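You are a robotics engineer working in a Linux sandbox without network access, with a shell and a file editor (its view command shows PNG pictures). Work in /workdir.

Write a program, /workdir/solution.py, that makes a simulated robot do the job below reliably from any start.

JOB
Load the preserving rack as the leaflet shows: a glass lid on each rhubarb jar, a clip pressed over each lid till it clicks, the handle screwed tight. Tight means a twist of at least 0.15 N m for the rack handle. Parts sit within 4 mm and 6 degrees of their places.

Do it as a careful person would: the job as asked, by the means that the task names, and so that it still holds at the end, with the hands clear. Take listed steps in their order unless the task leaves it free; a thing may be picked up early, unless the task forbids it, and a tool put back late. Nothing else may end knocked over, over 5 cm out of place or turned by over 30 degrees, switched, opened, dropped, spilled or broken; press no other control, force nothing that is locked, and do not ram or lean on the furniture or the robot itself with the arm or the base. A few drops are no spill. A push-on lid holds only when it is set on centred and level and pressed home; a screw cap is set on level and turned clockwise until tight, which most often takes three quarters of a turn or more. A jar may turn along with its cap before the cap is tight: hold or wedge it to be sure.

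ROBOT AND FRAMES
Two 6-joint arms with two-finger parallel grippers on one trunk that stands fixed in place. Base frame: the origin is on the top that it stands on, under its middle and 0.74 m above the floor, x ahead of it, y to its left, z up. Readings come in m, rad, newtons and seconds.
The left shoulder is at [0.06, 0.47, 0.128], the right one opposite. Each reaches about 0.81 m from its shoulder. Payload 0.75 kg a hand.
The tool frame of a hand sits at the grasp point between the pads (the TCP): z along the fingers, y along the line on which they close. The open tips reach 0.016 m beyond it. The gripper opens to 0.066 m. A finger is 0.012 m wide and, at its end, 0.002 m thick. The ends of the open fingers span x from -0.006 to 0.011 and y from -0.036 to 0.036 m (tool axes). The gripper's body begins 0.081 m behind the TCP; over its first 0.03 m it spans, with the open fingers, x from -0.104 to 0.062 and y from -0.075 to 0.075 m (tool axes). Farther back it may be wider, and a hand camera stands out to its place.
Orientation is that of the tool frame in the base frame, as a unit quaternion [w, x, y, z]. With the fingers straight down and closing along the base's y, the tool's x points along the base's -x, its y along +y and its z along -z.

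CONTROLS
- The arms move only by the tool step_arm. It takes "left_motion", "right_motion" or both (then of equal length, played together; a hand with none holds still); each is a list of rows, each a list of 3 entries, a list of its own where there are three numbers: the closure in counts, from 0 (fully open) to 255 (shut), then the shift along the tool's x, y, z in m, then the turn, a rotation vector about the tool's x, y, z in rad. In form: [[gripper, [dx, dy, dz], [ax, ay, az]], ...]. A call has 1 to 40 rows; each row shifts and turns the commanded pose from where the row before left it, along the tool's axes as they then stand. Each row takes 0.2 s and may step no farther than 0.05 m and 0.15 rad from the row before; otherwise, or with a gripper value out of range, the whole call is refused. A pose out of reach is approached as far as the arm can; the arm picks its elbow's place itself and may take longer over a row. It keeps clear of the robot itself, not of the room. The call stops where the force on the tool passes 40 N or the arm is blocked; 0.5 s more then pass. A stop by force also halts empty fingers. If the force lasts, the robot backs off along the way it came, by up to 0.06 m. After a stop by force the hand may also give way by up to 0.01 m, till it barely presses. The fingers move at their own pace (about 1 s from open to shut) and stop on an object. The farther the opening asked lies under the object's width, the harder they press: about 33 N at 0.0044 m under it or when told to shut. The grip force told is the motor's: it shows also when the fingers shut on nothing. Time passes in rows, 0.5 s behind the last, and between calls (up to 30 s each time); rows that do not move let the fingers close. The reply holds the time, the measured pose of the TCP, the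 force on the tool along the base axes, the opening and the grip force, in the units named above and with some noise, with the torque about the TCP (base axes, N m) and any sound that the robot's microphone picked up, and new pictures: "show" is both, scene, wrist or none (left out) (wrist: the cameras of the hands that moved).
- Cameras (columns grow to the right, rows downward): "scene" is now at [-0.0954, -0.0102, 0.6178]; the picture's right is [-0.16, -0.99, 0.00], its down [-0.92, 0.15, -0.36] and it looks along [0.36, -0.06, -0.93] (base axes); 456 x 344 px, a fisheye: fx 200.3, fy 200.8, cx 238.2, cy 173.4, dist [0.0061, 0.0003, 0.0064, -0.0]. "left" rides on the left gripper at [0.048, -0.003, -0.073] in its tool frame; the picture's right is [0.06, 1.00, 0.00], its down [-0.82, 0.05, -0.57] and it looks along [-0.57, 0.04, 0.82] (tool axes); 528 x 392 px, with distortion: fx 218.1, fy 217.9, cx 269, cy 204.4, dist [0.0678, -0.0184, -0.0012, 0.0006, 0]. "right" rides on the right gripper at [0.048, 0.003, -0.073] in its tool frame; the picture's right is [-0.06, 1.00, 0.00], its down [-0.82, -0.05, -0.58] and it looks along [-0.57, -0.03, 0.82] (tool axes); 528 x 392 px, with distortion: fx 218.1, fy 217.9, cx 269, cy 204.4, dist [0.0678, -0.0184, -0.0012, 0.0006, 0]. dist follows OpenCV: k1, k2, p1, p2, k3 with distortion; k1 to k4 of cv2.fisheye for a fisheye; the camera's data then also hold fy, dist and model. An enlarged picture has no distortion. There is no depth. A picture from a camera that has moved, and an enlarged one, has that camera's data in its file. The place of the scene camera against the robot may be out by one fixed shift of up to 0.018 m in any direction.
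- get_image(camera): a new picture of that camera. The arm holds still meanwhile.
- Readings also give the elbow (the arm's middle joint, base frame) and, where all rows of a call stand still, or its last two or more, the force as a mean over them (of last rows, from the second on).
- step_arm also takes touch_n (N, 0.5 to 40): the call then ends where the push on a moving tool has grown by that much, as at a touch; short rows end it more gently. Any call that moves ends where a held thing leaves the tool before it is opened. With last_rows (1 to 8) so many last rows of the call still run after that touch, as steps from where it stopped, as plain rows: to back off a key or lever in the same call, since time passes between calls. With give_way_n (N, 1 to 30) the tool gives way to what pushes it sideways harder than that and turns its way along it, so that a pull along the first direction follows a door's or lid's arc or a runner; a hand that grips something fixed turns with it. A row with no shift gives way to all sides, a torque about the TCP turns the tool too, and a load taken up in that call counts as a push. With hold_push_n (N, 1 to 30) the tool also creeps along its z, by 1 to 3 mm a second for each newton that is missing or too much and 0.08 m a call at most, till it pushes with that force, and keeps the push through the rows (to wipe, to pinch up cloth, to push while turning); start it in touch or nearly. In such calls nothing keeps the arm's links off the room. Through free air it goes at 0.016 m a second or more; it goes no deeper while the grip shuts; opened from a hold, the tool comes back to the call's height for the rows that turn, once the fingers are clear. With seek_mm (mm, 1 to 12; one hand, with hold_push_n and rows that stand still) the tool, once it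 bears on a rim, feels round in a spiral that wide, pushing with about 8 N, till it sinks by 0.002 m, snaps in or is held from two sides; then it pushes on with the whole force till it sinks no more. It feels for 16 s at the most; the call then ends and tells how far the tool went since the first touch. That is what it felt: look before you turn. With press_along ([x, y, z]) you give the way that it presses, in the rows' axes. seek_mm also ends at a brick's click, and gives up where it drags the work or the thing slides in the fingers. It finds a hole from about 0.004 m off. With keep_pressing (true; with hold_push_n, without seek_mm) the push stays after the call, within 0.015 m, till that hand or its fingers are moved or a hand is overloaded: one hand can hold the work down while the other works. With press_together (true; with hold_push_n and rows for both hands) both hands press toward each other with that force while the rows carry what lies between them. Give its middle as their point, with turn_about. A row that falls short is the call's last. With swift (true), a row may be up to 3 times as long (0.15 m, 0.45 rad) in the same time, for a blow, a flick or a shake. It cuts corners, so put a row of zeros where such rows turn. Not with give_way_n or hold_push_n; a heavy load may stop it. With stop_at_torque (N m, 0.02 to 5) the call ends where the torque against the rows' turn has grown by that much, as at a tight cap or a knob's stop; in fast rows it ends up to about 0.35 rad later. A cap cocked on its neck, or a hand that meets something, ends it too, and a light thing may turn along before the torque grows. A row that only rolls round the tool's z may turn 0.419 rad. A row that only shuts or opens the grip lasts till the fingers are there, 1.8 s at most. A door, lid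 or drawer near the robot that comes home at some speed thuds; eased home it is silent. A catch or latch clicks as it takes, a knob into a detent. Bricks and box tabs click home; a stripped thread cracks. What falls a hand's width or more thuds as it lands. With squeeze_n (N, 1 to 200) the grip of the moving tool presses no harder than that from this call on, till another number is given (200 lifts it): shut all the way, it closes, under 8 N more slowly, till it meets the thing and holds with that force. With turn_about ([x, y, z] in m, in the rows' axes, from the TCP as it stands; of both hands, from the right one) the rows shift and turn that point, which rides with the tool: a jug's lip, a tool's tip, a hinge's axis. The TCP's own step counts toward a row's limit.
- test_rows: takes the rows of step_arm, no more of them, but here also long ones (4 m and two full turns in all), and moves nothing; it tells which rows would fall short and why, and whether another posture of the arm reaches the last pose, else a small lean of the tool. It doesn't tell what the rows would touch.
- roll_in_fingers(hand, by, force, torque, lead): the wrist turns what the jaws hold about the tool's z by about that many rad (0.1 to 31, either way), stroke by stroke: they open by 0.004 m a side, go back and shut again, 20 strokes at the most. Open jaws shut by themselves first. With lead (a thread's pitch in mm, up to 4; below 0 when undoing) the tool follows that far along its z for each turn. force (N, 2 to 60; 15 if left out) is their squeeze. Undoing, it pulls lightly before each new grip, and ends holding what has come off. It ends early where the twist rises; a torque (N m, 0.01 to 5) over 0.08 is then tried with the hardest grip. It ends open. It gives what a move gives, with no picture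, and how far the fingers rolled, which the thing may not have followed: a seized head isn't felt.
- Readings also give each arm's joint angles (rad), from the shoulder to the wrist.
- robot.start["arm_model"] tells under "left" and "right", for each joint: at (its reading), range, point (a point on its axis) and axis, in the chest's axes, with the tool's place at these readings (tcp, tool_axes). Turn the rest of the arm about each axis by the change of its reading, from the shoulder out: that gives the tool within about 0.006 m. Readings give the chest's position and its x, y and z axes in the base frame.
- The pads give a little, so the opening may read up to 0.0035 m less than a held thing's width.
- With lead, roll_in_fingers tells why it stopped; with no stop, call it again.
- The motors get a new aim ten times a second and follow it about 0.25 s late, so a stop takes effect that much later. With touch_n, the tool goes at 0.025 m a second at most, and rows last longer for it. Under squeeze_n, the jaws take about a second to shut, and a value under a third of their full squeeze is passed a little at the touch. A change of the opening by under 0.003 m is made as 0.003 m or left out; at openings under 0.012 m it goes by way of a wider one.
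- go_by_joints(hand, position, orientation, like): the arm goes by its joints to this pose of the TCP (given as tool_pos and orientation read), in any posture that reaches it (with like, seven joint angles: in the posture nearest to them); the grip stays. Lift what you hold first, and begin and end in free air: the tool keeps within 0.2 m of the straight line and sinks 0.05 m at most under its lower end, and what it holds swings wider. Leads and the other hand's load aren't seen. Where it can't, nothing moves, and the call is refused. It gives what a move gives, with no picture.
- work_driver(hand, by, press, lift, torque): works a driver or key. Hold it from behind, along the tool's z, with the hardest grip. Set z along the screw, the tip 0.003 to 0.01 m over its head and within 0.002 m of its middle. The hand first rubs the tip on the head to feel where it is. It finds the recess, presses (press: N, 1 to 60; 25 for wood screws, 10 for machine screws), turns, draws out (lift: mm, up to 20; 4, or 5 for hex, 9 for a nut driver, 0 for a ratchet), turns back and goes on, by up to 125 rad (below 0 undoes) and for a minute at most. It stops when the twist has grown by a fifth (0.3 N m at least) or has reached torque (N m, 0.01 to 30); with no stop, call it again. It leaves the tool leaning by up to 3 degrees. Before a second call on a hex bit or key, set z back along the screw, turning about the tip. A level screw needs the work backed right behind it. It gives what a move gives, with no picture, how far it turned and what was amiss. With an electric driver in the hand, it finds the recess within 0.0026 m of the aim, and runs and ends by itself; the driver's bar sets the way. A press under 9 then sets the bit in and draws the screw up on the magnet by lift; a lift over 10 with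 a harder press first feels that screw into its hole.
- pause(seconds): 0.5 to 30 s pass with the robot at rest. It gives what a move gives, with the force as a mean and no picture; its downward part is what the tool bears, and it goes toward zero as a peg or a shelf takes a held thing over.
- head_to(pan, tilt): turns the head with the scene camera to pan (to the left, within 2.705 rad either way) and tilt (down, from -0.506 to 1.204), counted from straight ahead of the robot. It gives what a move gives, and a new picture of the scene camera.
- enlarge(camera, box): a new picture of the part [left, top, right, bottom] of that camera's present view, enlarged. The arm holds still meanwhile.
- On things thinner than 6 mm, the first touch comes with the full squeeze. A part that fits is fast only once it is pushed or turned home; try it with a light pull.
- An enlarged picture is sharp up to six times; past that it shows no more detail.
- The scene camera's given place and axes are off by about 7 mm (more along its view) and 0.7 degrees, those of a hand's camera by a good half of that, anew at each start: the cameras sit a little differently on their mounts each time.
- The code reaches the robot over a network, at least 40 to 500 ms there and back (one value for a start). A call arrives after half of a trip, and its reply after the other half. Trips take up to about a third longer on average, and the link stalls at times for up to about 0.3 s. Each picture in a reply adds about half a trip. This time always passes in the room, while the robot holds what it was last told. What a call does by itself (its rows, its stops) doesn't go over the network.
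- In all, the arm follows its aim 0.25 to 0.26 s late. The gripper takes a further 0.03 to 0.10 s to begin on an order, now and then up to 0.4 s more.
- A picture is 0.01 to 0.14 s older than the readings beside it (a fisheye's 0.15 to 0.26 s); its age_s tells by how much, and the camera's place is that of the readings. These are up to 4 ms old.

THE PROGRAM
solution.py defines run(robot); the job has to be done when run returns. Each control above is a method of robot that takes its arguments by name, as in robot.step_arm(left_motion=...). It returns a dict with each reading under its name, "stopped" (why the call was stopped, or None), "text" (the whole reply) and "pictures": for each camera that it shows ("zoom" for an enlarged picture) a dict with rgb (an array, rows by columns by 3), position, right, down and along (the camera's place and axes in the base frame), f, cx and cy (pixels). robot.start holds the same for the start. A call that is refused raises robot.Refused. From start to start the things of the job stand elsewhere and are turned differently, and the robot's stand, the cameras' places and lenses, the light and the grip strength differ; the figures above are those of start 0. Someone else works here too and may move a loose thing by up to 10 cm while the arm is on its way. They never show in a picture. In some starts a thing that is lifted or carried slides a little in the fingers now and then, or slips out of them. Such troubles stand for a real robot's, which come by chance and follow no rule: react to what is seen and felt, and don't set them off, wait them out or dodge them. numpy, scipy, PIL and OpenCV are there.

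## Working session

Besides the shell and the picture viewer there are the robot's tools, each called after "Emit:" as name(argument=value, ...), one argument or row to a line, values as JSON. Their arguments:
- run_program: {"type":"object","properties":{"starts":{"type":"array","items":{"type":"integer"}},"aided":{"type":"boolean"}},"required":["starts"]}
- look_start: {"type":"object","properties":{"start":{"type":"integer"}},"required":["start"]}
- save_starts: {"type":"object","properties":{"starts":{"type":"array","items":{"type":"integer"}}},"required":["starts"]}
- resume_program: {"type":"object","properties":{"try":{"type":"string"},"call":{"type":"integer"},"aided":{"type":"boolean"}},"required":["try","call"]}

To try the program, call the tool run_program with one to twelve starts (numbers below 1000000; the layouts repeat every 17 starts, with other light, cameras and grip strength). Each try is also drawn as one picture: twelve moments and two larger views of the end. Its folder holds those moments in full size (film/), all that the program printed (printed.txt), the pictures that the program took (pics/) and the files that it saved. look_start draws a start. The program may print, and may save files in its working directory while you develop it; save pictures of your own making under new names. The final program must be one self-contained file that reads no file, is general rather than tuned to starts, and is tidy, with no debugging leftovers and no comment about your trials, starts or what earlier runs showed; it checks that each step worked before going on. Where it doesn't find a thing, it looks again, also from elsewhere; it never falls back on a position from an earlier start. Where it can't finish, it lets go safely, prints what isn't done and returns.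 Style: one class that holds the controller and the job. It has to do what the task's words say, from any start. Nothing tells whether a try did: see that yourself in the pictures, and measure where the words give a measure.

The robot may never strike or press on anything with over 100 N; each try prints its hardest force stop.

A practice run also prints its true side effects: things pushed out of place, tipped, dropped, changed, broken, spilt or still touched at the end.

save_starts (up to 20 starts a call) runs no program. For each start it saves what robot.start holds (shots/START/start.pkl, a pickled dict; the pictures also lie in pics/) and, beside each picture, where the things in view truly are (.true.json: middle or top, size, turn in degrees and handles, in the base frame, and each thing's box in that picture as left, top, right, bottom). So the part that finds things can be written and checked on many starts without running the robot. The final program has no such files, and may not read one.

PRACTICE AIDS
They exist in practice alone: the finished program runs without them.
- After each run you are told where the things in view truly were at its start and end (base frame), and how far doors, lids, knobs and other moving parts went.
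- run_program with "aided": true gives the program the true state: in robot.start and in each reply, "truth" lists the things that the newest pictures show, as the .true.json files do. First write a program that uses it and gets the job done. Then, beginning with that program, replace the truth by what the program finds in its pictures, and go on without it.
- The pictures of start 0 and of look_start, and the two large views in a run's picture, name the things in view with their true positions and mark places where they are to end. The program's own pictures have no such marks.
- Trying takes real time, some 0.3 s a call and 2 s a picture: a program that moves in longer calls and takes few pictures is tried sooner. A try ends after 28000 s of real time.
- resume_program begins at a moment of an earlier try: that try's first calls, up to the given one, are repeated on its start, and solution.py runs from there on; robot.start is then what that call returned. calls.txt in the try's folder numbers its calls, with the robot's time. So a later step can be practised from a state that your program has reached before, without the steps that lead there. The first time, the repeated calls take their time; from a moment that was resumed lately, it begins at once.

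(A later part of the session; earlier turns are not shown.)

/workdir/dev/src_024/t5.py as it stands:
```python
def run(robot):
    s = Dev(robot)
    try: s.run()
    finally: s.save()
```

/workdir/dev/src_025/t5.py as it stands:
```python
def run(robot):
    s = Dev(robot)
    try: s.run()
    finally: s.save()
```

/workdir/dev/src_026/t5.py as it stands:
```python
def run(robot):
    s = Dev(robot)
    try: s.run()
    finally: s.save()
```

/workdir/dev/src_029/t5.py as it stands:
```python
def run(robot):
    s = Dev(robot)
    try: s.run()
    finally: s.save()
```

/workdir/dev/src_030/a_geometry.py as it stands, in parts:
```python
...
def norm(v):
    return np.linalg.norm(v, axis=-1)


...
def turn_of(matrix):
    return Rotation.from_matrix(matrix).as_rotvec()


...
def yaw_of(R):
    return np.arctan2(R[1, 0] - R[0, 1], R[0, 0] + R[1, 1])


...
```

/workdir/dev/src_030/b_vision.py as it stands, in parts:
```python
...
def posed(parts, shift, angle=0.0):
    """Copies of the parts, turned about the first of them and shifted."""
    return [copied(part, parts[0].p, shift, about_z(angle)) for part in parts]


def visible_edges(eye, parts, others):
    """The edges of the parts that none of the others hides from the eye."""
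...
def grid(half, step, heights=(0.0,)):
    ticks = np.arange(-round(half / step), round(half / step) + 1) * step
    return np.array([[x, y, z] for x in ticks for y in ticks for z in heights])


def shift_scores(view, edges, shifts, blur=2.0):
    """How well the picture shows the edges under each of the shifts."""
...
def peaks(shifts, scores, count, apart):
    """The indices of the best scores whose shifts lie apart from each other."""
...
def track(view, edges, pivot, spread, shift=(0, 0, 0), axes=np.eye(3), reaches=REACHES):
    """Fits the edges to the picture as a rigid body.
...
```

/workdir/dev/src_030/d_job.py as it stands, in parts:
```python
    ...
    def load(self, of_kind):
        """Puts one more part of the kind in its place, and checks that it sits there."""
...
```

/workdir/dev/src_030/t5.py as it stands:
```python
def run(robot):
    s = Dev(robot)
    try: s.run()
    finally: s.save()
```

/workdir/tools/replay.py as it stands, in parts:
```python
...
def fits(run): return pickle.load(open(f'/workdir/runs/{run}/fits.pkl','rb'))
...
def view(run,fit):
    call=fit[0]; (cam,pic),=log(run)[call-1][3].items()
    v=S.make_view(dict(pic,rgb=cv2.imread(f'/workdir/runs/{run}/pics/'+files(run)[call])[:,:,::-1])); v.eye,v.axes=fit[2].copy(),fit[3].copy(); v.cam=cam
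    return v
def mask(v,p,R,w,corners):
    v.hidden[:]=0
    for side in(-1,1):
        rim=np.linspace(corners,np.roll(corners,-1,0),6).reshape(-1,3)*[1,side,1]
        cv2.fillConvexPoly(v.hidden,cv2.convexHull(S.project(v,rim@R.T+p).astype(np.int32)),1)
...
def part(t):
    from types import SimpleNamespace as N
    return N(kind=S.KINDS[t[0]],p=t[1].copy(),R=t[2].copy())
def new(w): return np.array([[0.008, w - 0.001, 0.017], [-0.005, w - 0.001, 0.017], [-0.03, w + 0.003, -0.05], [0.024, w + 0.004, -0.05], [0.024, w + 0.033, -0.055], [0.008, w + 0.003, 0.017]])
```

```bash
cd /workdir; ls runs | tail -20; head -c 5000 runs/030_start90/notes.txt; cat runs/030_start90/printed.txt | head -20
```

```text
026_start83
027_start83
028_start83
029_start110
029_start113
029_start117
029_start121
029_start65
029_start67
029_start78
029_start81
029_start82
030_start112
030_start134
030_start71
030_start77
030_start80
030_start89
030_start90
030_start98
2 lens 0.57 [-0.9  2.7  1.6]
4 lens 0.62 [ 0.9  0.4 -4.9]
5   glide r [-34.4   0.9  -6.8] err [ 1.   0.8 -1.5] trim [-2.7 -1.9 -3.1  0.   7.  -0.7] F [11.2 -0.5  4.9]
6   glide l [ 0.   0.  86.8] err [ 1.  -1.1 -2.4] trim [ 3.2 -0.4 -8.1  0.1  8.5  3.3] F [ -8.6   4.5 -11.6]
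8 leaflet q 0.45 [243.9 349.9  32. ] [46.7  0.5] true [0.274, 0.355] foot 0.0 yaw 47.0 tilt 0
9   glide l [-178.7  -12.9  -35.1] err [0.  0.1 0.8] trim [ 0.2 -0.  -0.6  0.   0.6  0.2] F [ 4.  -1.9  6.9]
10   glide l [ 35.1  -8.1 -63.1] err [0.3 0.6 1.2] trim [ 0.2 -0.  -0.6  0.   0.6  0.2] F [-0.6  3.4  5.5]
11 grip leaflet 0.0027 30.0
12   glide l [ 0.  0. 36.] err [-0.3  1.2 -3. ] trim [ 0.2 -0.  -0.6  0.   0.6  0.2] F [ -4.1   2.3 -12.6]
13   glide l [ 459.2 -172.7    6.5] err [ 0.5 -0.  -4.4] trim [ 0.2 -0.  -0.6  0.   0.6  0.2] F [ 12.1   6.  -10.6]
14   glide l [ 0.  0. -8.] err [-0.1 -0.6 -1.7] trim [ 0.2 -0.  -0.6  0.   0.6  0.2] F [-8.7 -3.7  4. ]
15   glide l [ 0.1  0.6 -6.3] err [-0.5 -0.8 -0.8] trim [ 0.2 -0.  -0.6  0.   0.6  0.2] F [-13.8  -6.9   6.6]
16   glide l [ 0.5  0.8 -7.2] err [-1.3  0.   4.5] trim [ 0.2 -0.  -0.6  0.   0.6  0.2] F [-11.1  -5.6   8.9]
17   glide l [  1.3  -0.  -12.5] err [-0.3 -0.4  7. ] trim [ 0.2 -0.  -0.6  0.   0.6  0.2] F [-10.7  -0.2  22.1]
18   glide l [  0.3   0.4 -11.9] err [-0.2 -0.4 11.8] trim [ 0.2 -0.  -0.6  0.   0.6  0.2] F [-9.   2.  25.6]
18 lowered 9.2
20   glide l [ -4.3 -22.   39. ] err [-0.1 -0.3 -1.7] trim [ 0.6 -1.8 -3.7  0.9  0.9  0.1] F [10.7  5.1 -6.4]
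22   glide l [ 0.  0. 40.] err [-0.2  0.2 -0.6] trim [ 0.6 -1.8 -3.7  0.9  0.9  0.1] F [ 12.5   6.5 -10.7]
23   glide r [ 0.8 -1.6  0.5] err [-0.7  0.1 -2.2] trim [-0.5  1.  -8.6 -0.   5.8 -2.4] F [-6.2  0.5 -4.3]
24   glide l [ 49.  387.   16.3] err [0.6 0.  0.3] trim [ 0.3 -0.2 -0.8  0.1  0.6  0.2] F [-1.2 -1.4  6.9]
26   glide l [227.5 167.1 -90.8] err [-0.3 -0.7 -1.5] trim [ 3.9 -3.  -2.9 -1.9 -0.4  7.8] F [-9.3 -0.3 -7.3]
37   found lid 0.55 [498.5 195.    8. ]
37   found clip 0.54 [576.3 379.9   9.1]
37   found lid 0.52 [551.9 267.3   8.1]
37   found clip 0.52 [661.3 297.1   9.8]
37   found lid 0.51 [567.1 132.6   6.1]
37   found lid 0.50 [619.1 204.4   7.6]
37   found clip 0.50 [705.7 256.5   8.8]
37   found clip 0.47 [620.6 339.1   8.3]
37   found handle 0.46 [  28.4 -143.5    8.2]
37   found jar 0.40 [ 128.4 -105.9    5.9]
37   found jar 0.39 [ 272.6 -132.5    5.4]
37   found jar 0.38 [ 190.1 -201.6    5.8]
37   found jar 0.36 [207.3 -47.    6.3]
37 survey 0.39 [302.9 109.4  -6. ] {'jar': 0, 'lid': 0, 'clip': 0, 'handle': 0}
38   glide l [ 246.7 -248.5 -133.8] err [1.8 0.  0.8] trim [-0.  -7.4 12.2  1.  -9.8  4.8] F [-5.7 10.  -3.7]
39 locate rack shift [33.8 22.2  3.7] turn [-1.2 -3.2  0.1] q 0.11 skew [0. 0. 0.]
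39 wide 0.26 [45.   9.9  2.8]
39 locate rack shift [33.8 22.2  3.7] turn [-1.2 -3.2  0.1] q 0.11 skew [0. 0. 0.]
39 TROUBLE the rack is not where it was ['take_stock', 'look_at_rack', 'locate_rack', 'locate']
40   glide r [-0.5  1.   2.2] err [-0.3 -0.6  0. ] trim [ 1.8  2.2 -3.1 -0.   2.9  1.8] F [10.1 -0.9  4.2]
41   glide l [ 65.5 346.8 133.4] err [-1.1 -1.2 -2.5] trim [  5.8   1.6 -10.8  -2.    6.1   2.4] F [-9.  -1.  -6.3]
42   glide r [0.8 0.4 0.2] err [-0.8  0.  -0.3] trim [-0.1  1.4 -3.3  0.   0.   1.9] F [-8.7 -0.7 -5.9]
43   glide l [0.8 1.1 2.1] err [1.1 1.4 0.2] trim [ 1.2 -3.4 -5.1 -2.   3.5  3.7] F [-8.7 -1.5 -5.9]
54   found clip 0.55 [576.3 379.9   9.1]
54   found lid 0.54 [498.5 195.    7.9]
54   found clip 0.52 [661.2 296.9   9.7]
54   found clip 0.52 [705.6 256.5   8.8]
54   found lid 0.52 [551.9 267.2   8.1]
54   found lid 0.51 [564.  132.1   8.6]
54   found lid 0.50 [618.6 204.    7.4]
54   found clip 0.48 [620.6 339.1   8.3]
54   found handle 0.46 [  28.4 -143.4    8.2]
54   found jar 0.40 [ 128.2 -105.8    6.1]
54   found jar 0.39 [ 190.3 -201.6    5.7]
54   found jar 0.39 [ 272.6 -132.6    5.4]
54   found jar 0.38 [207.5 -46.8   6.2]
54 survey 0.4 [305.5 110.   -9.9] {'jar': 0, 'lid': 0, 'clip': 0, 'handle': 0}
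55   glide l [ 246.9 -250.1 -143.3] err [-2.1  0.5 -2.5] trim [ -0.3   1.8 -13.9  -0.6  10.   -0.3] F [-5.4  9.7 -3.3]
56 locate rack shift [32.6 14.2 -1.7] turn [ 0.9 -2.6 -2.7] q 0.16 skew [0. 0. 0.]
56 wide 0.28 [41.   7.1  4.3]
56 locate rack shift [32.6 14.2 -1.7] turn [ 0.9 -2.6 -2.7] q 0.16 skew [0. 0. 0.]
56 TROUBLE the rack is not where it was ['take_stock', 'look_at_rack', 'locate_rack', 'locate']
57   glide r [-0.6 -0.2 -0.4] err [ 0.6  0.3 -0.6] trim [-1.1 -3.   0.1 -0.   0.9  1.1] F [10.   0.4  5.4]
58   glide l [ 68.5 342.3 144.7] err [ 0.4  2.  -1.6] trim [-4.5 -4.5 -3.5 -2.3  2.5  1.8] F [-9.9 -0.5 -8. ]
59   glide r [-0.1 -0.1  1.3] err [-0.8  0.1  0.2] trim [-1.4 -1.7 -0.5  0.  -1.7  2.7] F [ 2.8  1.9 -3.3]
60   glide l [-0.7 -2.1  1.1] err [-0.3  1.4  0.4] trim [-5.6 -1.3 -0.4  1.6 -2.1 -4.7] F [ 2.2  0.3 -3.9]
71   found lid 0.54 [498.5 195.    7.9]
71   found clip 0.54 [576.3 379.9   9.1]
71   found clip 0.54 [661.3 297.    9.8]
71   found lid 0.52 [551.9 26At 100 s: the rack is not where it was.
At 145 s: the rack is not where it was.
At 192 s: the rack is not where it was.
At 235 s: the rack is not where it was.
Not done: jar 1, jar 2, jar 3, jar 4, lid 1, lid 2, lid 3, lid 4, clip 1, clip 2, clip 3, clip 4, setting the handle on, screwing the handle tight.
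```

```bash
cd /workdir; ls runs/030_start90 | head -30; python3 - <<'E'
import pickle
L=pickle.load(open('runs/030_start90/log.pkl','rb'))
for k in (36,37,38):
    c,kw,r,p=L[k]
    print(k,c)
    for t in r.get('truth') or []:
        if 'rack' in t['name']: print('  ',t['name'],t['centre'],t['yaw'])
E
cp runs/030_start90/v039_locate_rack.jpg view/a.jpg; python3 -c "
import cv2; cv2.imwrite('view/a.png',cv2.imread('view/a.jpg'))"
```

```text
calls.txt
film
film.png
fits.pkl
log.pkl
marks.pkl
notes.txt
pics
printed.txt
solution.py
v008_leaflet.jpg
v039_locate_rack.jpg
v056_locate_rack.jpg
v073_locate_rack.jpg
v090_locate_rack.jpg
v094_leaflet.jpg
v116_leaflet.jpg
36 enlarge
   preserving rack [0.338, 0.11, 0.014] 37.0
   rack handle [0.057, -0.148, 0.08] 45.0
37 step_arm
   preserving rack [0.338, 0.11, 0.014] 37.0
   rack handle [0.057, -0.148, 0.08] 45.0
38 get_image
   preserving rack [0.338, 0.11, 0.014] 37.0
   rack handle [0.057, -0.148, 0.08] 45.0
```

View /workdir/view/a.png

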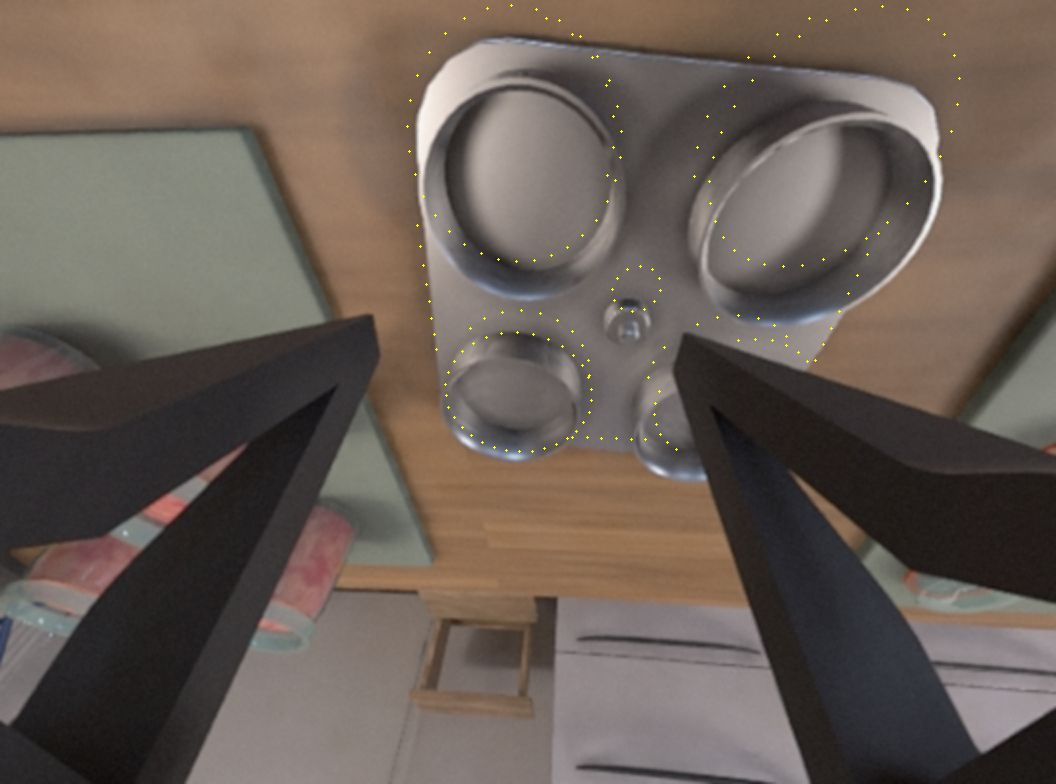

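```bash
cd /workdir; cat tools/replay.py | head -60; ls runs/030_start90/pics | head -20
```

```text
"""rebuild the views of a run: View(run, call) -> view, tool pose, opening"""
import sys,pickle,json,cv2,os,numpy as np
sys.path.insert(0,'/workdir'); import solution as S
from functools import lru_cache
@lru_cache(None)
def log(run): return pickle.load(open(f'/workdir/runs/{run}/log.pkl','rb'))
@lru_cache(None)
def fits(run): return pickle.load(open(f'/workdir/runs/{run}/fits.pkl','rb'))
@lru_cache(None)
def files(run):
    fs=sorted(f for f in os.listdir(f'/workdir/runs/{run}/pics') if f.endswith('png') and not f.startswith('000')); fs.sort(key=lambda f:int(f.split('_')[0])); out={}; k=0
    for i,e in enumerate(log(run)):
        for c in e[3]: out[i+1]=fs[k]; k+=1
    return out
def opening(run,call,hand='left'):
    return next(e[2][hand+'_opening'] for e in log(run)[:call][::-1] if hand+'_opening' in e[2])
def view(run,fit):
    call=fit[0]; (cam,pic),=log(run)[call-1][3].items()
    v=S.make_view(dict(pic,rgb=cv2.imread(f'/workdir/runs/{run}/pics/'+files(run)[call])[:,:,::-1])); v.eye,v.axes=fit[2].copy(),fit[3].copy(); v.cam=cam
    return v
def mask(v,p,R,w,corners):
    v.hidden[:]=0
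    for side in(-1,1):
        rim=np.linspace(corners,np.roll(corners,-1,0),6).reshape(-1,3)*[1,side,1]
        cv2.fillConvexPoly(v.hidden,cv2.convexHull(S.project(v,rim@R.T+p).astype(np.int32)),1)
def old(w): return np.array([[0.01, w - 0.002, 0.019], [-0.006, w - 0.002, 0.019], [-0.03, w + 0.002, -0.05],[0.02, w + 0.004, -0.06], [0.03, w + 0.05, -0.055], [0.022, w + 0.026, -0.02]])
def part(t):
    from types import SimpleNamespace as N
    return N(kind=S.KINDS[t[0]],p=t[1].copy(),R=t[2].copy())
def new(w): return np.array([[0.008, w - 0.001, 0.017], [-0.005, w - 0.001, 0.017], [-0.03, w + 0.003, -0.05], [0.024, w + 0.004, -0.05], [0.024, w + 0.033, -0.055], [0.008, w + 0.003, 0.017]])
000_left.json
000_left.png
000_right.json
000_right.png
000_scene.json
000_scene.png
002_left.json
002_left.png
004_right.json
004_right.png
008_scene.json
008_scene.png
009_scene.json
009_scene.png
035_scene.json
035_scene.png
036_scene.json
036_scene.png
037_zoom.json
037_zoom.png
```

```bash
cd /workdir; ./mk.sh t5.py; cat > /tmp/r90.py <<'E'
import sys; sys.path.insert(0,'/workdir/tools')
from replay import *
run='030_start90'
F=[f for f in fits(run) if f[1]=='locate']
for f in F[::2]:
    v=view(run,f); p,R=f[9]; mask(v,p,R,0.033,new(0.033))
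    rack=part(f[4][0]); print(f[0],'tool',p*1e3,'rack',rack.p*1e3,np.degrees(S.yaw_of(rack.R)))
    mark=rack.p+S.UP*0.027
    edges=S.visible_edges(v.eye,[rack],[rack])
    sh=S.grid(0.06,0.004,np.arange(-0.04,0.03,0.008))
    sc=S.shift_scores(v,edges,sh,3.0)
    out=[]
    for k in np.argsort(-sc)[:6]:
        r=S.posed([rack],sh[k])
        e=S.visible_edges(v.eye,r,r)
        s,sp,q=S.track(v,e,mark+sh[k],[0.01]*3+[.06,.06,.1])
        print('  ',sh[k]*1e3,(sh[k]+s)*1e3,np.degrees(S.turn_of(sp)),round(q,2))
E
python3 /tmp/r90.py
```

```text
39 tool [292.8 124.5 105.8] rack [302.9 109.4  -6. ] 36.70617605415919
   [44. 12.  8.] [43.5  8.8  3.8] [ 3.2 -1.3 -3.9] 0.36
   [44.  8.  0.] [43.7  8.  -3.8] [-0.9 -1.6 -2.7] 0.28
   [44. 12.  0.] [43.7  9.3  0.1] [ 0.4 -1.2 -3.1] 0.28
   [44.  8.  8.] [43.7  7.2  3.3] [ 3.7 -2.2 -4.1] 0.44
   [40. 12.  8.] [40.8 12.1  4.1] [ 1.3 -3.  -0.8] 0.19
   [44. 16.  0.] [44.2 13.1  1.9] [ 0.8 -1.8  0.1] 0.21
56 tool [293.5 128.5  94.7] rack [305.5 110.   -9.9] 36.73883164948497
   [40. 12.  8.] [40.8  9.8  6.3] [ 1.4 -1.  -1.2] 0.19
   [40.  8.  8.] [40.1  5.2  6.8] [ 3.8 -2.1 -4.3] 0.43
   [36.  4.  0.] [38.9  5.1 -2.6] [-1.5 -3.6 -1.3] 0.24
   [40.  8. -8.] [40.5  6.3 -6.1] [-0.8  2.3 -2.2] 0.23
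   [36. 12.  8.] [35.9  9.4  7.3] [ 2.  -4.1 -0.5] 0.17
   [40. 12. 16.] [40.5  7.2  7.4] [ 3.1 -0.7 -3.7] 0.32
73 tool [300.3 126.2  85.7] rack [309.5 110.1 -14.9] 36.56531488646641
   [36.  8. 16.] [35.4  4.9 12. ] [ 3.9 -2.1 -4.2] 0.44
   [36. 12. 16.] [34.8  6.2 12.4] [ 3.5 -2.  -4.2] 0.37
   [32.  4.  8.] [34.8  5.6  3.6] [-1.4 -2.  -1.7] 0.27
   [36.  8.  8.] [35.2  6.1  5.6] [-0.2 -1.2 -2.4] 0.25
   [36. 12.  8.] [35.7 10.6  9.9] [ 1.  -2.6  0.3] 0.19
   [36.  4.  8.] [35.   5.3  3.5] [-1.6 -1.9 -2.2] 0.29
90 tool [301.9 131.1  77.3] rack [312.6 111.3 -19.9] 36.803987320563884
   [32.  8. 16.] [30.9  7.4 15.9] [ 2.3 -1.7  0.5] 0.17
   [28.  4.  8.] [31.   3.6  7.2] [-2.   3.5 -2.5] 0.22
   [32.  4. 16.] [30.2  2.6 16.1] [ 3.9 -2.4 -3.4] 0.3
   [28.  0.  8.] [29.   1.9  9.1] [-0.3 -2.9 -1.3] 0.24
   [32.  8.  8.] [31.8  6.7  7.3] [-2.7  2.7 -1.5] 0.19
   [24.  8. 16.] [26.3  6.5 13.2] [ 0.  -2.7 -1. ] 0.18
```

```bash
cd /workdir; python3 - <<'E'
import glob,re,numpy as np
rows=[]
for f in sorted(glob.glob('runs/0[123]*/notes.txt')):
    t=open(f).read()
    a=re.search(r'^\d+ leaflet q (\S+) \[([^\]]*)\] \[([^\]]*)\] true \[([^\]]*)\]',t,re.M); e=re.search(r'^\d+ error \[([^\]]*)\]',t,re.M)
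    if a and e:
        p=np.array(a[2].split(),float); tr=np.array(a[4].split(','),float)*1e3
        rows.append((f[5:17],p[2],*(tr-p[:2]),*np.array(e[1].split(),float)))
X=np.array([r[1:] for r in rows]); print(len(X))
X=X[np.abs(X[:,3:]).max(1)<60]
print(X.mean(0).round(1),X.std(0).round(1)); print(np.corrcoef(X.T).round(2))
for k in range(1,6): print(k,np.polyfit(X[:,0],X[:,k],1).round(2), (X[:,k]-np.polyval(np.polyfit(X[:,0],X[:,k],1),X[:,0])).std().round(1))
print(np.sort(np.linalg.norm(X[:,3:],axis=1)).round())
print(np.sort(X[:,0]).round())
E
```

```text
42
[21.2 -0.8  0.6  5.5  1.6  3.9] [ 9.9  9.8 10.7 10.2 10.5  2.8]
[[ 1.   -0.06  0.25  0.11  0.15  0.08]
 [-0.06  1.    0.16  0.94  0.11 -0.31]
 [ 0.25  0.16  1.    0.29  0.89  0.03]
 [ 0.11  0.94  0.29  1.    0.24 -0.29]
 [ 0.15  0.11  0.89  0.24  1.   -0.14]
 [ 0.08 -0.31  0.03 -0.29 -0.14  1.  ]]
1 [-0.06  0.51] 9.8
2 [ 0.28 -5.29] 10.4
3 [0.11 3.11] 10.1
4 [ 0.16 -1.8 ] 10.4
5 [0.02 3.4 ] 2.7
[ 4.  5.  5.  6.  6.  6.  8.  9.  9.  9.  9. 11. 11. 11. 11. 13. 13. 13.
 13. 14. 14. 14. 15. 15. 16. 16. 17. 18. 19. 20. 20. 21. 21. 21. 21. 22.
 23. 23. 24. 27. 28. 30.]
[ 1.  3.  8.  8.  9. 10. 12. 12. 12. 14. 14. 15. 16. 17. 17. 18. 19. 20.
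 20. 20. 21. 22. 22. 23. 23. 23. 24. 24. 24. 24. 25. 26. 28. 28. 31. 31.
 32. 35. 37. 39. 40. 46.]
```

```bash
cd /workdir; cat > /tmp/conv.py <<'E'
import sys,glob; sys.path.insert(0,'/workdir/tools')
from replay import *
rng=np.random.default_rng(0)
runs=['030_start90']+[os.path.basename(r) for r in sorted(glob.glob('/workdir/runs/0[23]*')) if os.path.exists(r+'/fits.pkl') and r.split('/')[-1][:3] in('025','026','029','030')]
V={'now':(5,4,3,3,2,2,1.5,1.5,1,1),'long':(5,5,5,4,4,4,3,3,3,3,2,2,2,2,1.5,1.5,1,1),'wide':(10,8,6,5,4,3,3,2,2,1.5,1.5,1,1),'widelong':(10,10,8,8,6,6,5,5,4,4,3,3,2,2,1.5,1.5,1,1)}
tot={k:[] for k in V}
for run in runs:
    F=[f for f in fits(run) if f[1]=='locate' and f[4][0][0]=='rack']
    if not F: continue
    f=F[0]; v=view(run,f); p,R=f[9]; mask(v,p,R,0.033,new(0.033))
    rack=part(f[4][0]); mark=rack.p+S.UP*0.027
    edges=S.visible_edges(v.eye,[rack],[rack])
    sh=S.grid(0.05,0.002,(-0.008,0,0.008)); sh=sh[S.peaks(sh,S.shift_scores(v,edges[::1+len(edges)//300],sh),4,0.008)]
    res={}
    for k,re in V.items():
        o=[S.track(v,edges,mark,[0.01]*3+[.06,.06,.1],s,reaches=re) for s in sh]
        res[k]=[round(x[2],2) for x in o]; b=max(o,key=lambda x:x[2])
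    top=max(max(x) for x in res.values())
    for k in V: tot[k].append((max(res[k])>top-0.03,np.mean(np.array(res[k])>top-0.03)))
    if max(res['now'])<top-0.03 or run=='030_start90': print(run,res,np.degrees(S.turn_of(b[1])))
print({k:np.mean(x,axis=0).tolist() for k,x in tot.items()},len(tot['now']))
E
python3 /tmp/conv.py
```

```text
030_start90 {'now': [np.float64(0.4), np.float64(0.23), np.float64(0.22), np.float64(0.17)], 'long': [np.float64(0.41), np.float64(0.28), np.float64(0.28), np.float64(0.19)], 'wide': [np.float64(0.41), np.float64(0.28), np.float64(0.28), np.float64(0.19)], 'widelong': [np.float64(0.41), np.float64(0.27), np.float64(0.42), np.float64(0.42)]} [ 3.  -2.7 -4.4]
025_start64 {'now': [np.float64(0.43), np.float64(0.24), np.float64(0.25), np.float64(0.18)], 'long': [np.float64(0.46), np.float64(0.46), np.float64(0.45), np.float64(0.22)], 'wide': [np.float64(0.46), np.float64(0.45), np.float64(0.45), np.float64(0.22)], 'widelong': [np.float64(0.46), np.float64(0.46), np.float64(0.46), np.float64(0.23)]} [-0.1 -0.3 -1.5]
025_start73 {'now': [np.float64(0.33), np.float64(0.23), np.float64(0.18), np.float64(0.23)], 'long': [np.float64(0.44), np.float64(0.23), np.float64(0.26), np.float64(0.44)], 'wide': [np.float64(0.44), np.float64(0.23), np.float64(0.27), np.float64(0.44)], 'widelong': [np.float64(0.44), np.float64(0.25), np.float64(0.44), np.float64(0.44)]} [ 3.1 -2.1 -4.8]
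026_start83 {'now': [np.float64(0.2), np.float64(0.27), np.float64(0.31), np.float64(0.19)], 'long': [np.float64(0.44), np.float64(0.29), np.float64(0.44), np.float64(0.45)], 'wide': [np.float64(0.44), np.float64(0.45), np.float64(0.44), np.float64(0.45)], 'widelong': [np.float64(0.44), np.float64(0.44), np.float64(0.44), np.float64(0.44)]} [ 0.8 -1.  -6.3]
029_start110 {'now': [np.float64(0.39), np.float64(0.25), np.float64(0.33), np.float64(0.23)], 'long': [np.float64(0.45), np.float64(0.45), np.float64(0.33), np.float64(0.23)], 'wide': [np.float64(0.45), np.float64(0.45), np.float64(0.44), np.float64(0.23)], 'widelong': [np.float64(0.45), np.float64(0.45), np.float64(0.45), np.float64(0.23)]} [ 0.1 -1.  -3.7]
030_start134 {'now': [np.float64(0.22), np.float64(0.19), np.float64(0.13), np.float64(0.24)], 'long': [np.float64(0.22), np.float64(0.21), np.float64(0.17), np.float64(0.44)], 'wide': [np.float64(0.44), np.float64(0.27), np.float64(0.37), np.float64(0.44)], 'widelong': [np.float64(0.44), np.float64(0.44), np.float64(0.44), np.float64(0.44)]} [ 0.7 -0.9 -6.8]
030_start90 {'now': [np.float64(0.4), np.float64(0.23), np.float64(0.22), np.float64(0.17)], 'long': [np.float64(0.41), np.float64(0.28), np.float64(0.28), np.float64(0.19)], 'wide': [np.float64(0.41), np.float64(0.28), np.float64(0.28), np.float64(0.19)], 'widelong': [np.float64(0.41), np.float64(0.27), np.float64(0.42), np.float64(0.42)]} [ 3.  -2.7 -4.4]
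{'now': [0.7586206896551724, 0.19827586206896552], 'long': [1.0, 0.5862068965517241], 'wide': [1.0, 0.6724137931034483], 'widelong': [1.0, 0.8275862068965517]} 29
```

```bash
cd /workdir; cat tools/clipstat.py; python3 tools/clipstat.py clip 024 025 026 029 030 | tail -45
```

```text
import sys,glob,re; sys.path.insert(0,'/workdir/tools')
import replay as r, numpy as np, solution as S
kind=sys.argv[1]; name={'clip':'spring clip','lid':'glass lid'}[kind]; rows=[]
for f in sorted(sum([glob.glob('/workdir/runs/%s*/notes.txt'%p) for p in sys.argv[2:]],[])):
    run=f.split('/')[3]; L=r.log(run); over=False; q=0
    for l in open(f):
        m=re.match(r'(\d+) held (\w+).* q ([\d.]+)',l)
        if m: q=float(m[3])
        if re.match(r'\d+ over '+kind,l): over=True
        m=re.match(r'(\d+) lowered (\S+)',l)
        if m and over:
            over=False; e=L[int(m[1])-1][2]; T=e.get('truth') or []; p=np.array(e['left_tool_pos'])
            C=[np.array(t['centre']) for t in T if t['name']==name]; J=[np.array(t['centre']) for t in T if t['name']=='rhubarb jar']
            if not C or not J: continue
            c=min(C,key=lambda c:S.norm(c-p)); j=min(J,key=lambda j:S.norm(j-c)); w,x,y,z=e['left_orientation']; R=S.Rotation.from_quat([x,y,z,w]).as_matrix()
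            d=S.about_z(S.heading_of(R)).T@(c-j)*1e3; rows.append((run,int(m[1]),float(m[2]),d[0],d[1],c[2]*1e3,q))
A=np.array([x[2:] for x in rows]); print(len(A),'mean',A.mean(0).round(2),'sd',A.std(0).round(2)); print(np.corrcoef(A.T).round(2))
for x in rows:
    if np.hypot(x[3],x[4])>2.7 or abs(x[2])>2.7: print(x[0],x[1],*['%.2f'%v for v in x[2:]])
159 mean [ 1.4  1.   0.2 89.9  0.4] sd [3.4 1.5 0.7 3.1 0.1]
[[ 1.   0.6  0.1  0.9 -0.1]
 [ 0.6  1.   0.3  0.4 -0.2]
 [ 0.1  0.3  1.  -0.1 -0.1]
 [ 0.9  0.4 -0.1  1.  -0.1]
 [-0.1 -0.2 -0.1 -0.1  1. ]]
024_start44 582 2.60 4.99 0.24 91.00 0.45
024_start47 587 1.50 2.56 1.85 89.00 0.41
024_start54 417 5.80 0.85 0.52 97.00 0.34
024_start55 563 6.10 -0.86 0.51 96.00 0.38
025_start50 493 4.50 2.23 -0.13 90.00 0.36
025_start50 548 4.30 1.32 -0.50 89.00 0.28
025_start64 362 4.80 1.39 0.25 89.00 0.41
026_start57 467 2.90 1.79 -1.34 90.00 0.43
026_start76 577 3.00 0.93 -0.36 89.00 0.41
029_start117 570 3.40 3.71 1.80 88.00 0.26
029_start117 590 7.20 6.51 1.60 90.00 0.28
029_start117 606 10.20 8.05 2.86 91.00 0.31
029_start117 621 8.60 7.26 2.31 90.00 0.32
029_start78 487 3.70 1.91 1.17 90.00 0.49
029_start78 546 2.10 3.60 0.06 89.00 0.49
029_start81 480 -1.00 4.18 0.71 88.00 0.47
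029_start81 563 0.70 2.77 0.56 89.00 0.44
030_start112 512 2.20 2.77 0.56 88.00 0.31
030_start112 529 2.20 2.78 0.54 89.00 0.35
030_start112 545 18.10 4.17 0.77 106.00 0.34
030_start112 554 18.30 3.60 -0.08 107.00 0.35
030_start71 539 2.20 2.56 1.56 89.00 0.40
030_start71 559 16.10 4.97 -0.55 106.00 0.45
030_start71 574 16.90 4.97 -0.53 107.00 0.45
030_start71 595 16.50 4.97 -0.54 106.00 0.45
030_start89 534 4.90 -1.37 -0.35 90.00 0.57
030_start98 435 -0.30 2.79 0.47 88.00 0.45
```

```bash
cd /workdir; for r in 030_start71 030_start112; do n=$(grep "pressed 30" runs/$r/notes.txt | head -1 | cut -d' ' -f1); echo $r $n; awk -v a=$((n-20)) -v b=$((n+3)) '$1>=a && $1<=b' runs/$r/notes.txt | cut -c1-190; done; cat tools/tr.py
```

```text
030_start71 542
522   glide l [-1.9  0.4 -2.3] err [ 1.  -0.6 -0.7] trim [ 0.1 -6.5  3.5  2.8 -0.4 -0.3] F [11.8 -8.1 -1.8]
523   glide l [-1.   0.6  0. ] err [0.2 0.1 0.8] trim [ 0.3 -2.7 -0.3  1.8  4.7  1.9] F [13.3 -7.1 -2. ]
524 grip clip 0.0187 0.0
525   glide l [ 0.  0. 16.] err [-1.1  0.9 -0.8] trim [-0.7 -3.8 -1.1 -0.2  0.4 -1.2] F [-1.7  0.9 -7.3]
526 held clip shift [-2.7 -0.5  0.8] turn [ 0.2 -1.6  0. ] q 0.34 skew [ 4.4 -0.6 -0. ]
527   glide l [  11.2 -120.6   88.6] err [-1.3 -0.5  0.6] trim [  0.9   3.8 -10.2   0.1   3.5   1.7] F [-14.1  12.4  -6.5]
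528 held clip shift [-0.8  0.2  0.4] turn [ 0.  -0.7 -0.1] q 0.35 skew [ 4.4 -0.6 -0. ]
528 locate rack shift [0.4 0.  1.9] turn [-0.3  1.  -1.3] q 0.48 skew [ 4.4 -0.6 -0. ]
528 locate rack shift [0.4 0.  1.9] turn [-0.3  1.  -1.3] q 0.48 skew [ 4.4 -0.6 -0. ]
529   glide l [ 1.8  1.1 -4.3] err [ 0.7  0.2 -0.2] trim [ 0.2  1.3 -6.6  0.9  3.3  1.8] F [-15.6  12.5  -5.1]
530 held clip shift [-0.9  0.   0.5] turn [ 0.1 -1.   0.1] q 0.40 skew [ 5.  -0.9  0. ]
530 locate rack shift [ 0.1 -0.3  0. ] turn [-0.2  0.5  0. ] q 0.47 skew [ 5.  -0.9  0. ]
530 locate rack shift [ 0.1 -0.3  0. ] turn [-0.2  0.5  0. ] q 0.47 skew [ 5.  -0.9  0. ]
531   glide l [ -0.3  -0.2 -10.2] err [ 0.4 -1.  -0.4] trim [ 2.4 -3.6  0.4  0.2 -1.8  4.4] F [-3.3  2.1  1.3]
532   glide l [-0.2  0.7  0. ] err [-0.2  0.8 -0.5] trim [-0.8 -3.7 -1.6  4.5 -1.1  1.5] F [ 3.2 -3.9  5.1]
532 over clip [ 0.2  0.6 30.1] tilt 0.3
533   glide l [ 0.  0. -8.] err [0.6 0.7 2.3] trim [-0.8 -3.7 -1.6  4.5 -1.1  1.5] F [ 5.  -3.   4.9]
534   glide l [ -0.6  -0.7 -10.3] err [1.3 0.5 2. ] trim [-0.8 -3.7 -1.6  4.5 -1.1  1.5] F [ 3.1 -3.4  5.5]
535   glide l [ -1.3  -0.5 -10. ] err [0.6 0.7 0.1] trim [-0.8 -3.7 -1.6  4.5 -1.1  1.5] F [ 5.1 -4.1  4.7]
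536   glide l [-0.6 -0.7 -2.6] err [0.7 0.7 0.8] trim [-0.8 -3.7 -1.6  4.5 -1.1  1.5] F [ 4.5 -4.9  9. ]
537   glide l [-0.7 -0.7 -3.3] err [1.4 0.3 2.4] trim [-0.8 -3.7 -1.6  4.5 -1.1  1.5] F [ 5.5 -5.1  9.8]
538   glide l [-1.4 -0.3 -4.9] err [1.4 0.1 3.7] trim [-0.8 -3.7 -1.6  4.5 -1.1  1.5] F [10.5 -9.3 16.4]
539   glide l [-1.4 -0.1 -6.2] err [1.7 0.  6.1] trim [-0.8 -3.7 -1.6  4.5 -1.1  1.5] F [ 9.9 -8.  17.6]
539 lowered 2.2
540 pressed 14 False
541 pressed 22 False
542 pressed 30 False
543 TEXT heard: snap
543   glide l [ 0.  0. 38.] err [ -1.4  -0.8 -14.9] trim [  1.5 -16.3 -29.9   2.7  19.4   0.5] F [-14.3  11.1  -8.7]
545   glide l [ 1.7  0.1 26. ] err [ 0.3  0.3 -3.7] trim [ -1.3 -12.5   3.    3.3  -4.3   1.9] F [-17.9  13.9  -9.8]
030_start112 515
495   glide l [ 1.5 -0.4 -0. ] err [-0.2  0.6 -0.3] trim [ 0.1 -8.1 -0.9 -2.6 -4.6 -1.6] F [-7.9  4.8  1.6]
496   glide l [ 0.2 -0.6 -9.7] err [ 1.8 -0.2  2. ] trim [-0.5 -7.8  5.  -0.2 -2.9 -3.5] F [ 4.1 -2.2  3.5]
497   glide l [-1.8  0.2 -2. ] err [ 0.5 -0.2 -0.1] trim [ 0.5 -6.9  5.8 -1.5 -4.2  0.2] F [ 7.7 -3.8 -4.3]
498 grip clip 0.0187 1.0
499   glide l [ 0.  0. 16.] err [-0.1  0.2  0.9] trim [ 0.1 -4.1  3.6 -1.4 -2.9 -0.2] F [-1.4  0.6 -6.2]
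500 held clip shift [-0.8  0.6  1.2] turn [-0.3 -1.2 -0.1] q 0.33 skew [-0.4  1.8  0. ]
501   glide l [  -5.4 -165.    88.2] err [-0.1  1.1  0.7] trim [-2.   0.7 -5.  -1.3  4.3 -4.1] F [-3.1  5.5 -6.8]
502 held clip shift [-0.5 -0.   0.8] turn [-0.  -0.7 -0.1] q 0.30 skew [-0.4  1.8  0. ]
502 locate rack shift [-2.2 -1.  -1.4] turn [ 1.2 -0.7  1.1] q 0.42 skew [-0.4  1.8  0. ]
502 locate rack shift [-2.2 -1.  -1.4] turn [ 1.2 -0.7  1.1] q 0.42 skew [-0.4  1.8  0. ]
503   glide l [-0.3 -4.3 -7.2] err [ 0.2 -0.6 -1.1] trim [-1.3 -1.4 -5.2 -0.1  4.9  0.6] F [-12.9  13.9  -5.5]
504 held clip shift [-0.8 -0.2  0.1] turn [-0.  -0.4  0.1] q 0.31 skew [-1.2  1.6  0. ]
504 locate rack shift [-0.3 -0.3 -0. ] turn [ 0.6 -0.3 -0.1] q 0.42 skew [-1.2  1.6  0. ]
504 locate rack shift [-0.3 -0.3 -0. ] turn [ 0.6 -0.3 -0.1] q 0.42 skew [-1.2  1.6  0. ]
505   glide l [-0.4  0.1 -9.8] err [-0.1 -0.  -1.3] trim [-2.6 -2.9 -7.   3.5  6.3 -0.6] F [ 3.5 -3.1  4.5]
505 over clip [-0.2 -0.  29.7] tilt 0.2
506   glide l [ 0.  0. -8.] err [ 0.5 -0.2  1.4] trim [-2.6 -2.9 -7.   3.5  6.3 -0.6] F [ 3.4 -2.8  3.8]
507   glide l [-0.5  0.2 -9.4] err [ 0.8 -0.4  4. ] trim [-2.6 -2.9 -7.   3.5  6.3 -0.6] F [ 2.9 -2.2  4.7]
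508   glide l [ -0.8   0.4 -12. ] err [ 0.6 -0.8  0.4] trim [-2.6 -2.9 -7.   3.5  6.3 -0.6] F [ 4.2 -3.6  4.5]
509   glide l [-0.6  0.8 -2.9] err [ 0.4 -0.8  2.5] trim [-2.6 -2.9 -7.   3.5  6.3 -0.6] F [-3.9  3.7  0.7]
510   glide l [-0.4  0.8 -5. ] err [ 1.4 -0.7  3.1] trim [-2.6 -2.9 -7.   3.5  6.3 -0.6] F [ 10.7 -12.1   7.9]
511   glide l [-1.4  0.7 -5.6] err [ 1.1 -0.5  4.2] trim [-2.6 -2.9 -7.   3.5  6.3 -0.6] F [ 8.2 -9.5  7.3]
512   glide l [-1.1  0.5 -6.7] err [ 1.6 -0.6  6.5] trim [-2.6 -2.9 -7.   3.5  6.3 -0.6] F [ 2.2 -2.6 11. ]
512 lowered 2.2
513 pressed 14 False
514 pressed 22 False
515 pressed 30 False
516   glide l [ 0.  0. 38.] err [ -1.7   1.4 -12.5] trim [ -2.  -12.9 -31.1  -5.1  20.9   1.7] F [-10.3  11.8  -5.2]
518   glide l [ 0.5  0.2 19. ] err [-0.4  0.  -0.1] trim [-0.  -1.9 -3.6 -1.8  1.1  1.6] F [-13.8  12.7  -6.3]
import sys; sys.path.insert(0,'/workdir/tools')
import replay as r
run,a,b,name=sys.argv[1],int(sys.argv[2]),int(sys.argv[3]),sys.argv[4]
L=r.log(run); seen=set()
for i in range(max(a-1,0),min(b,len(L))):
    for t in L[i][2].get('truth') or []:
        k=(t['name'],tuple(t['centre']),t.get('yaw'),t.get('tilt'))
        if name in t['name'] and k not in seen: seen.add(k); print(i+1,*k)
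```

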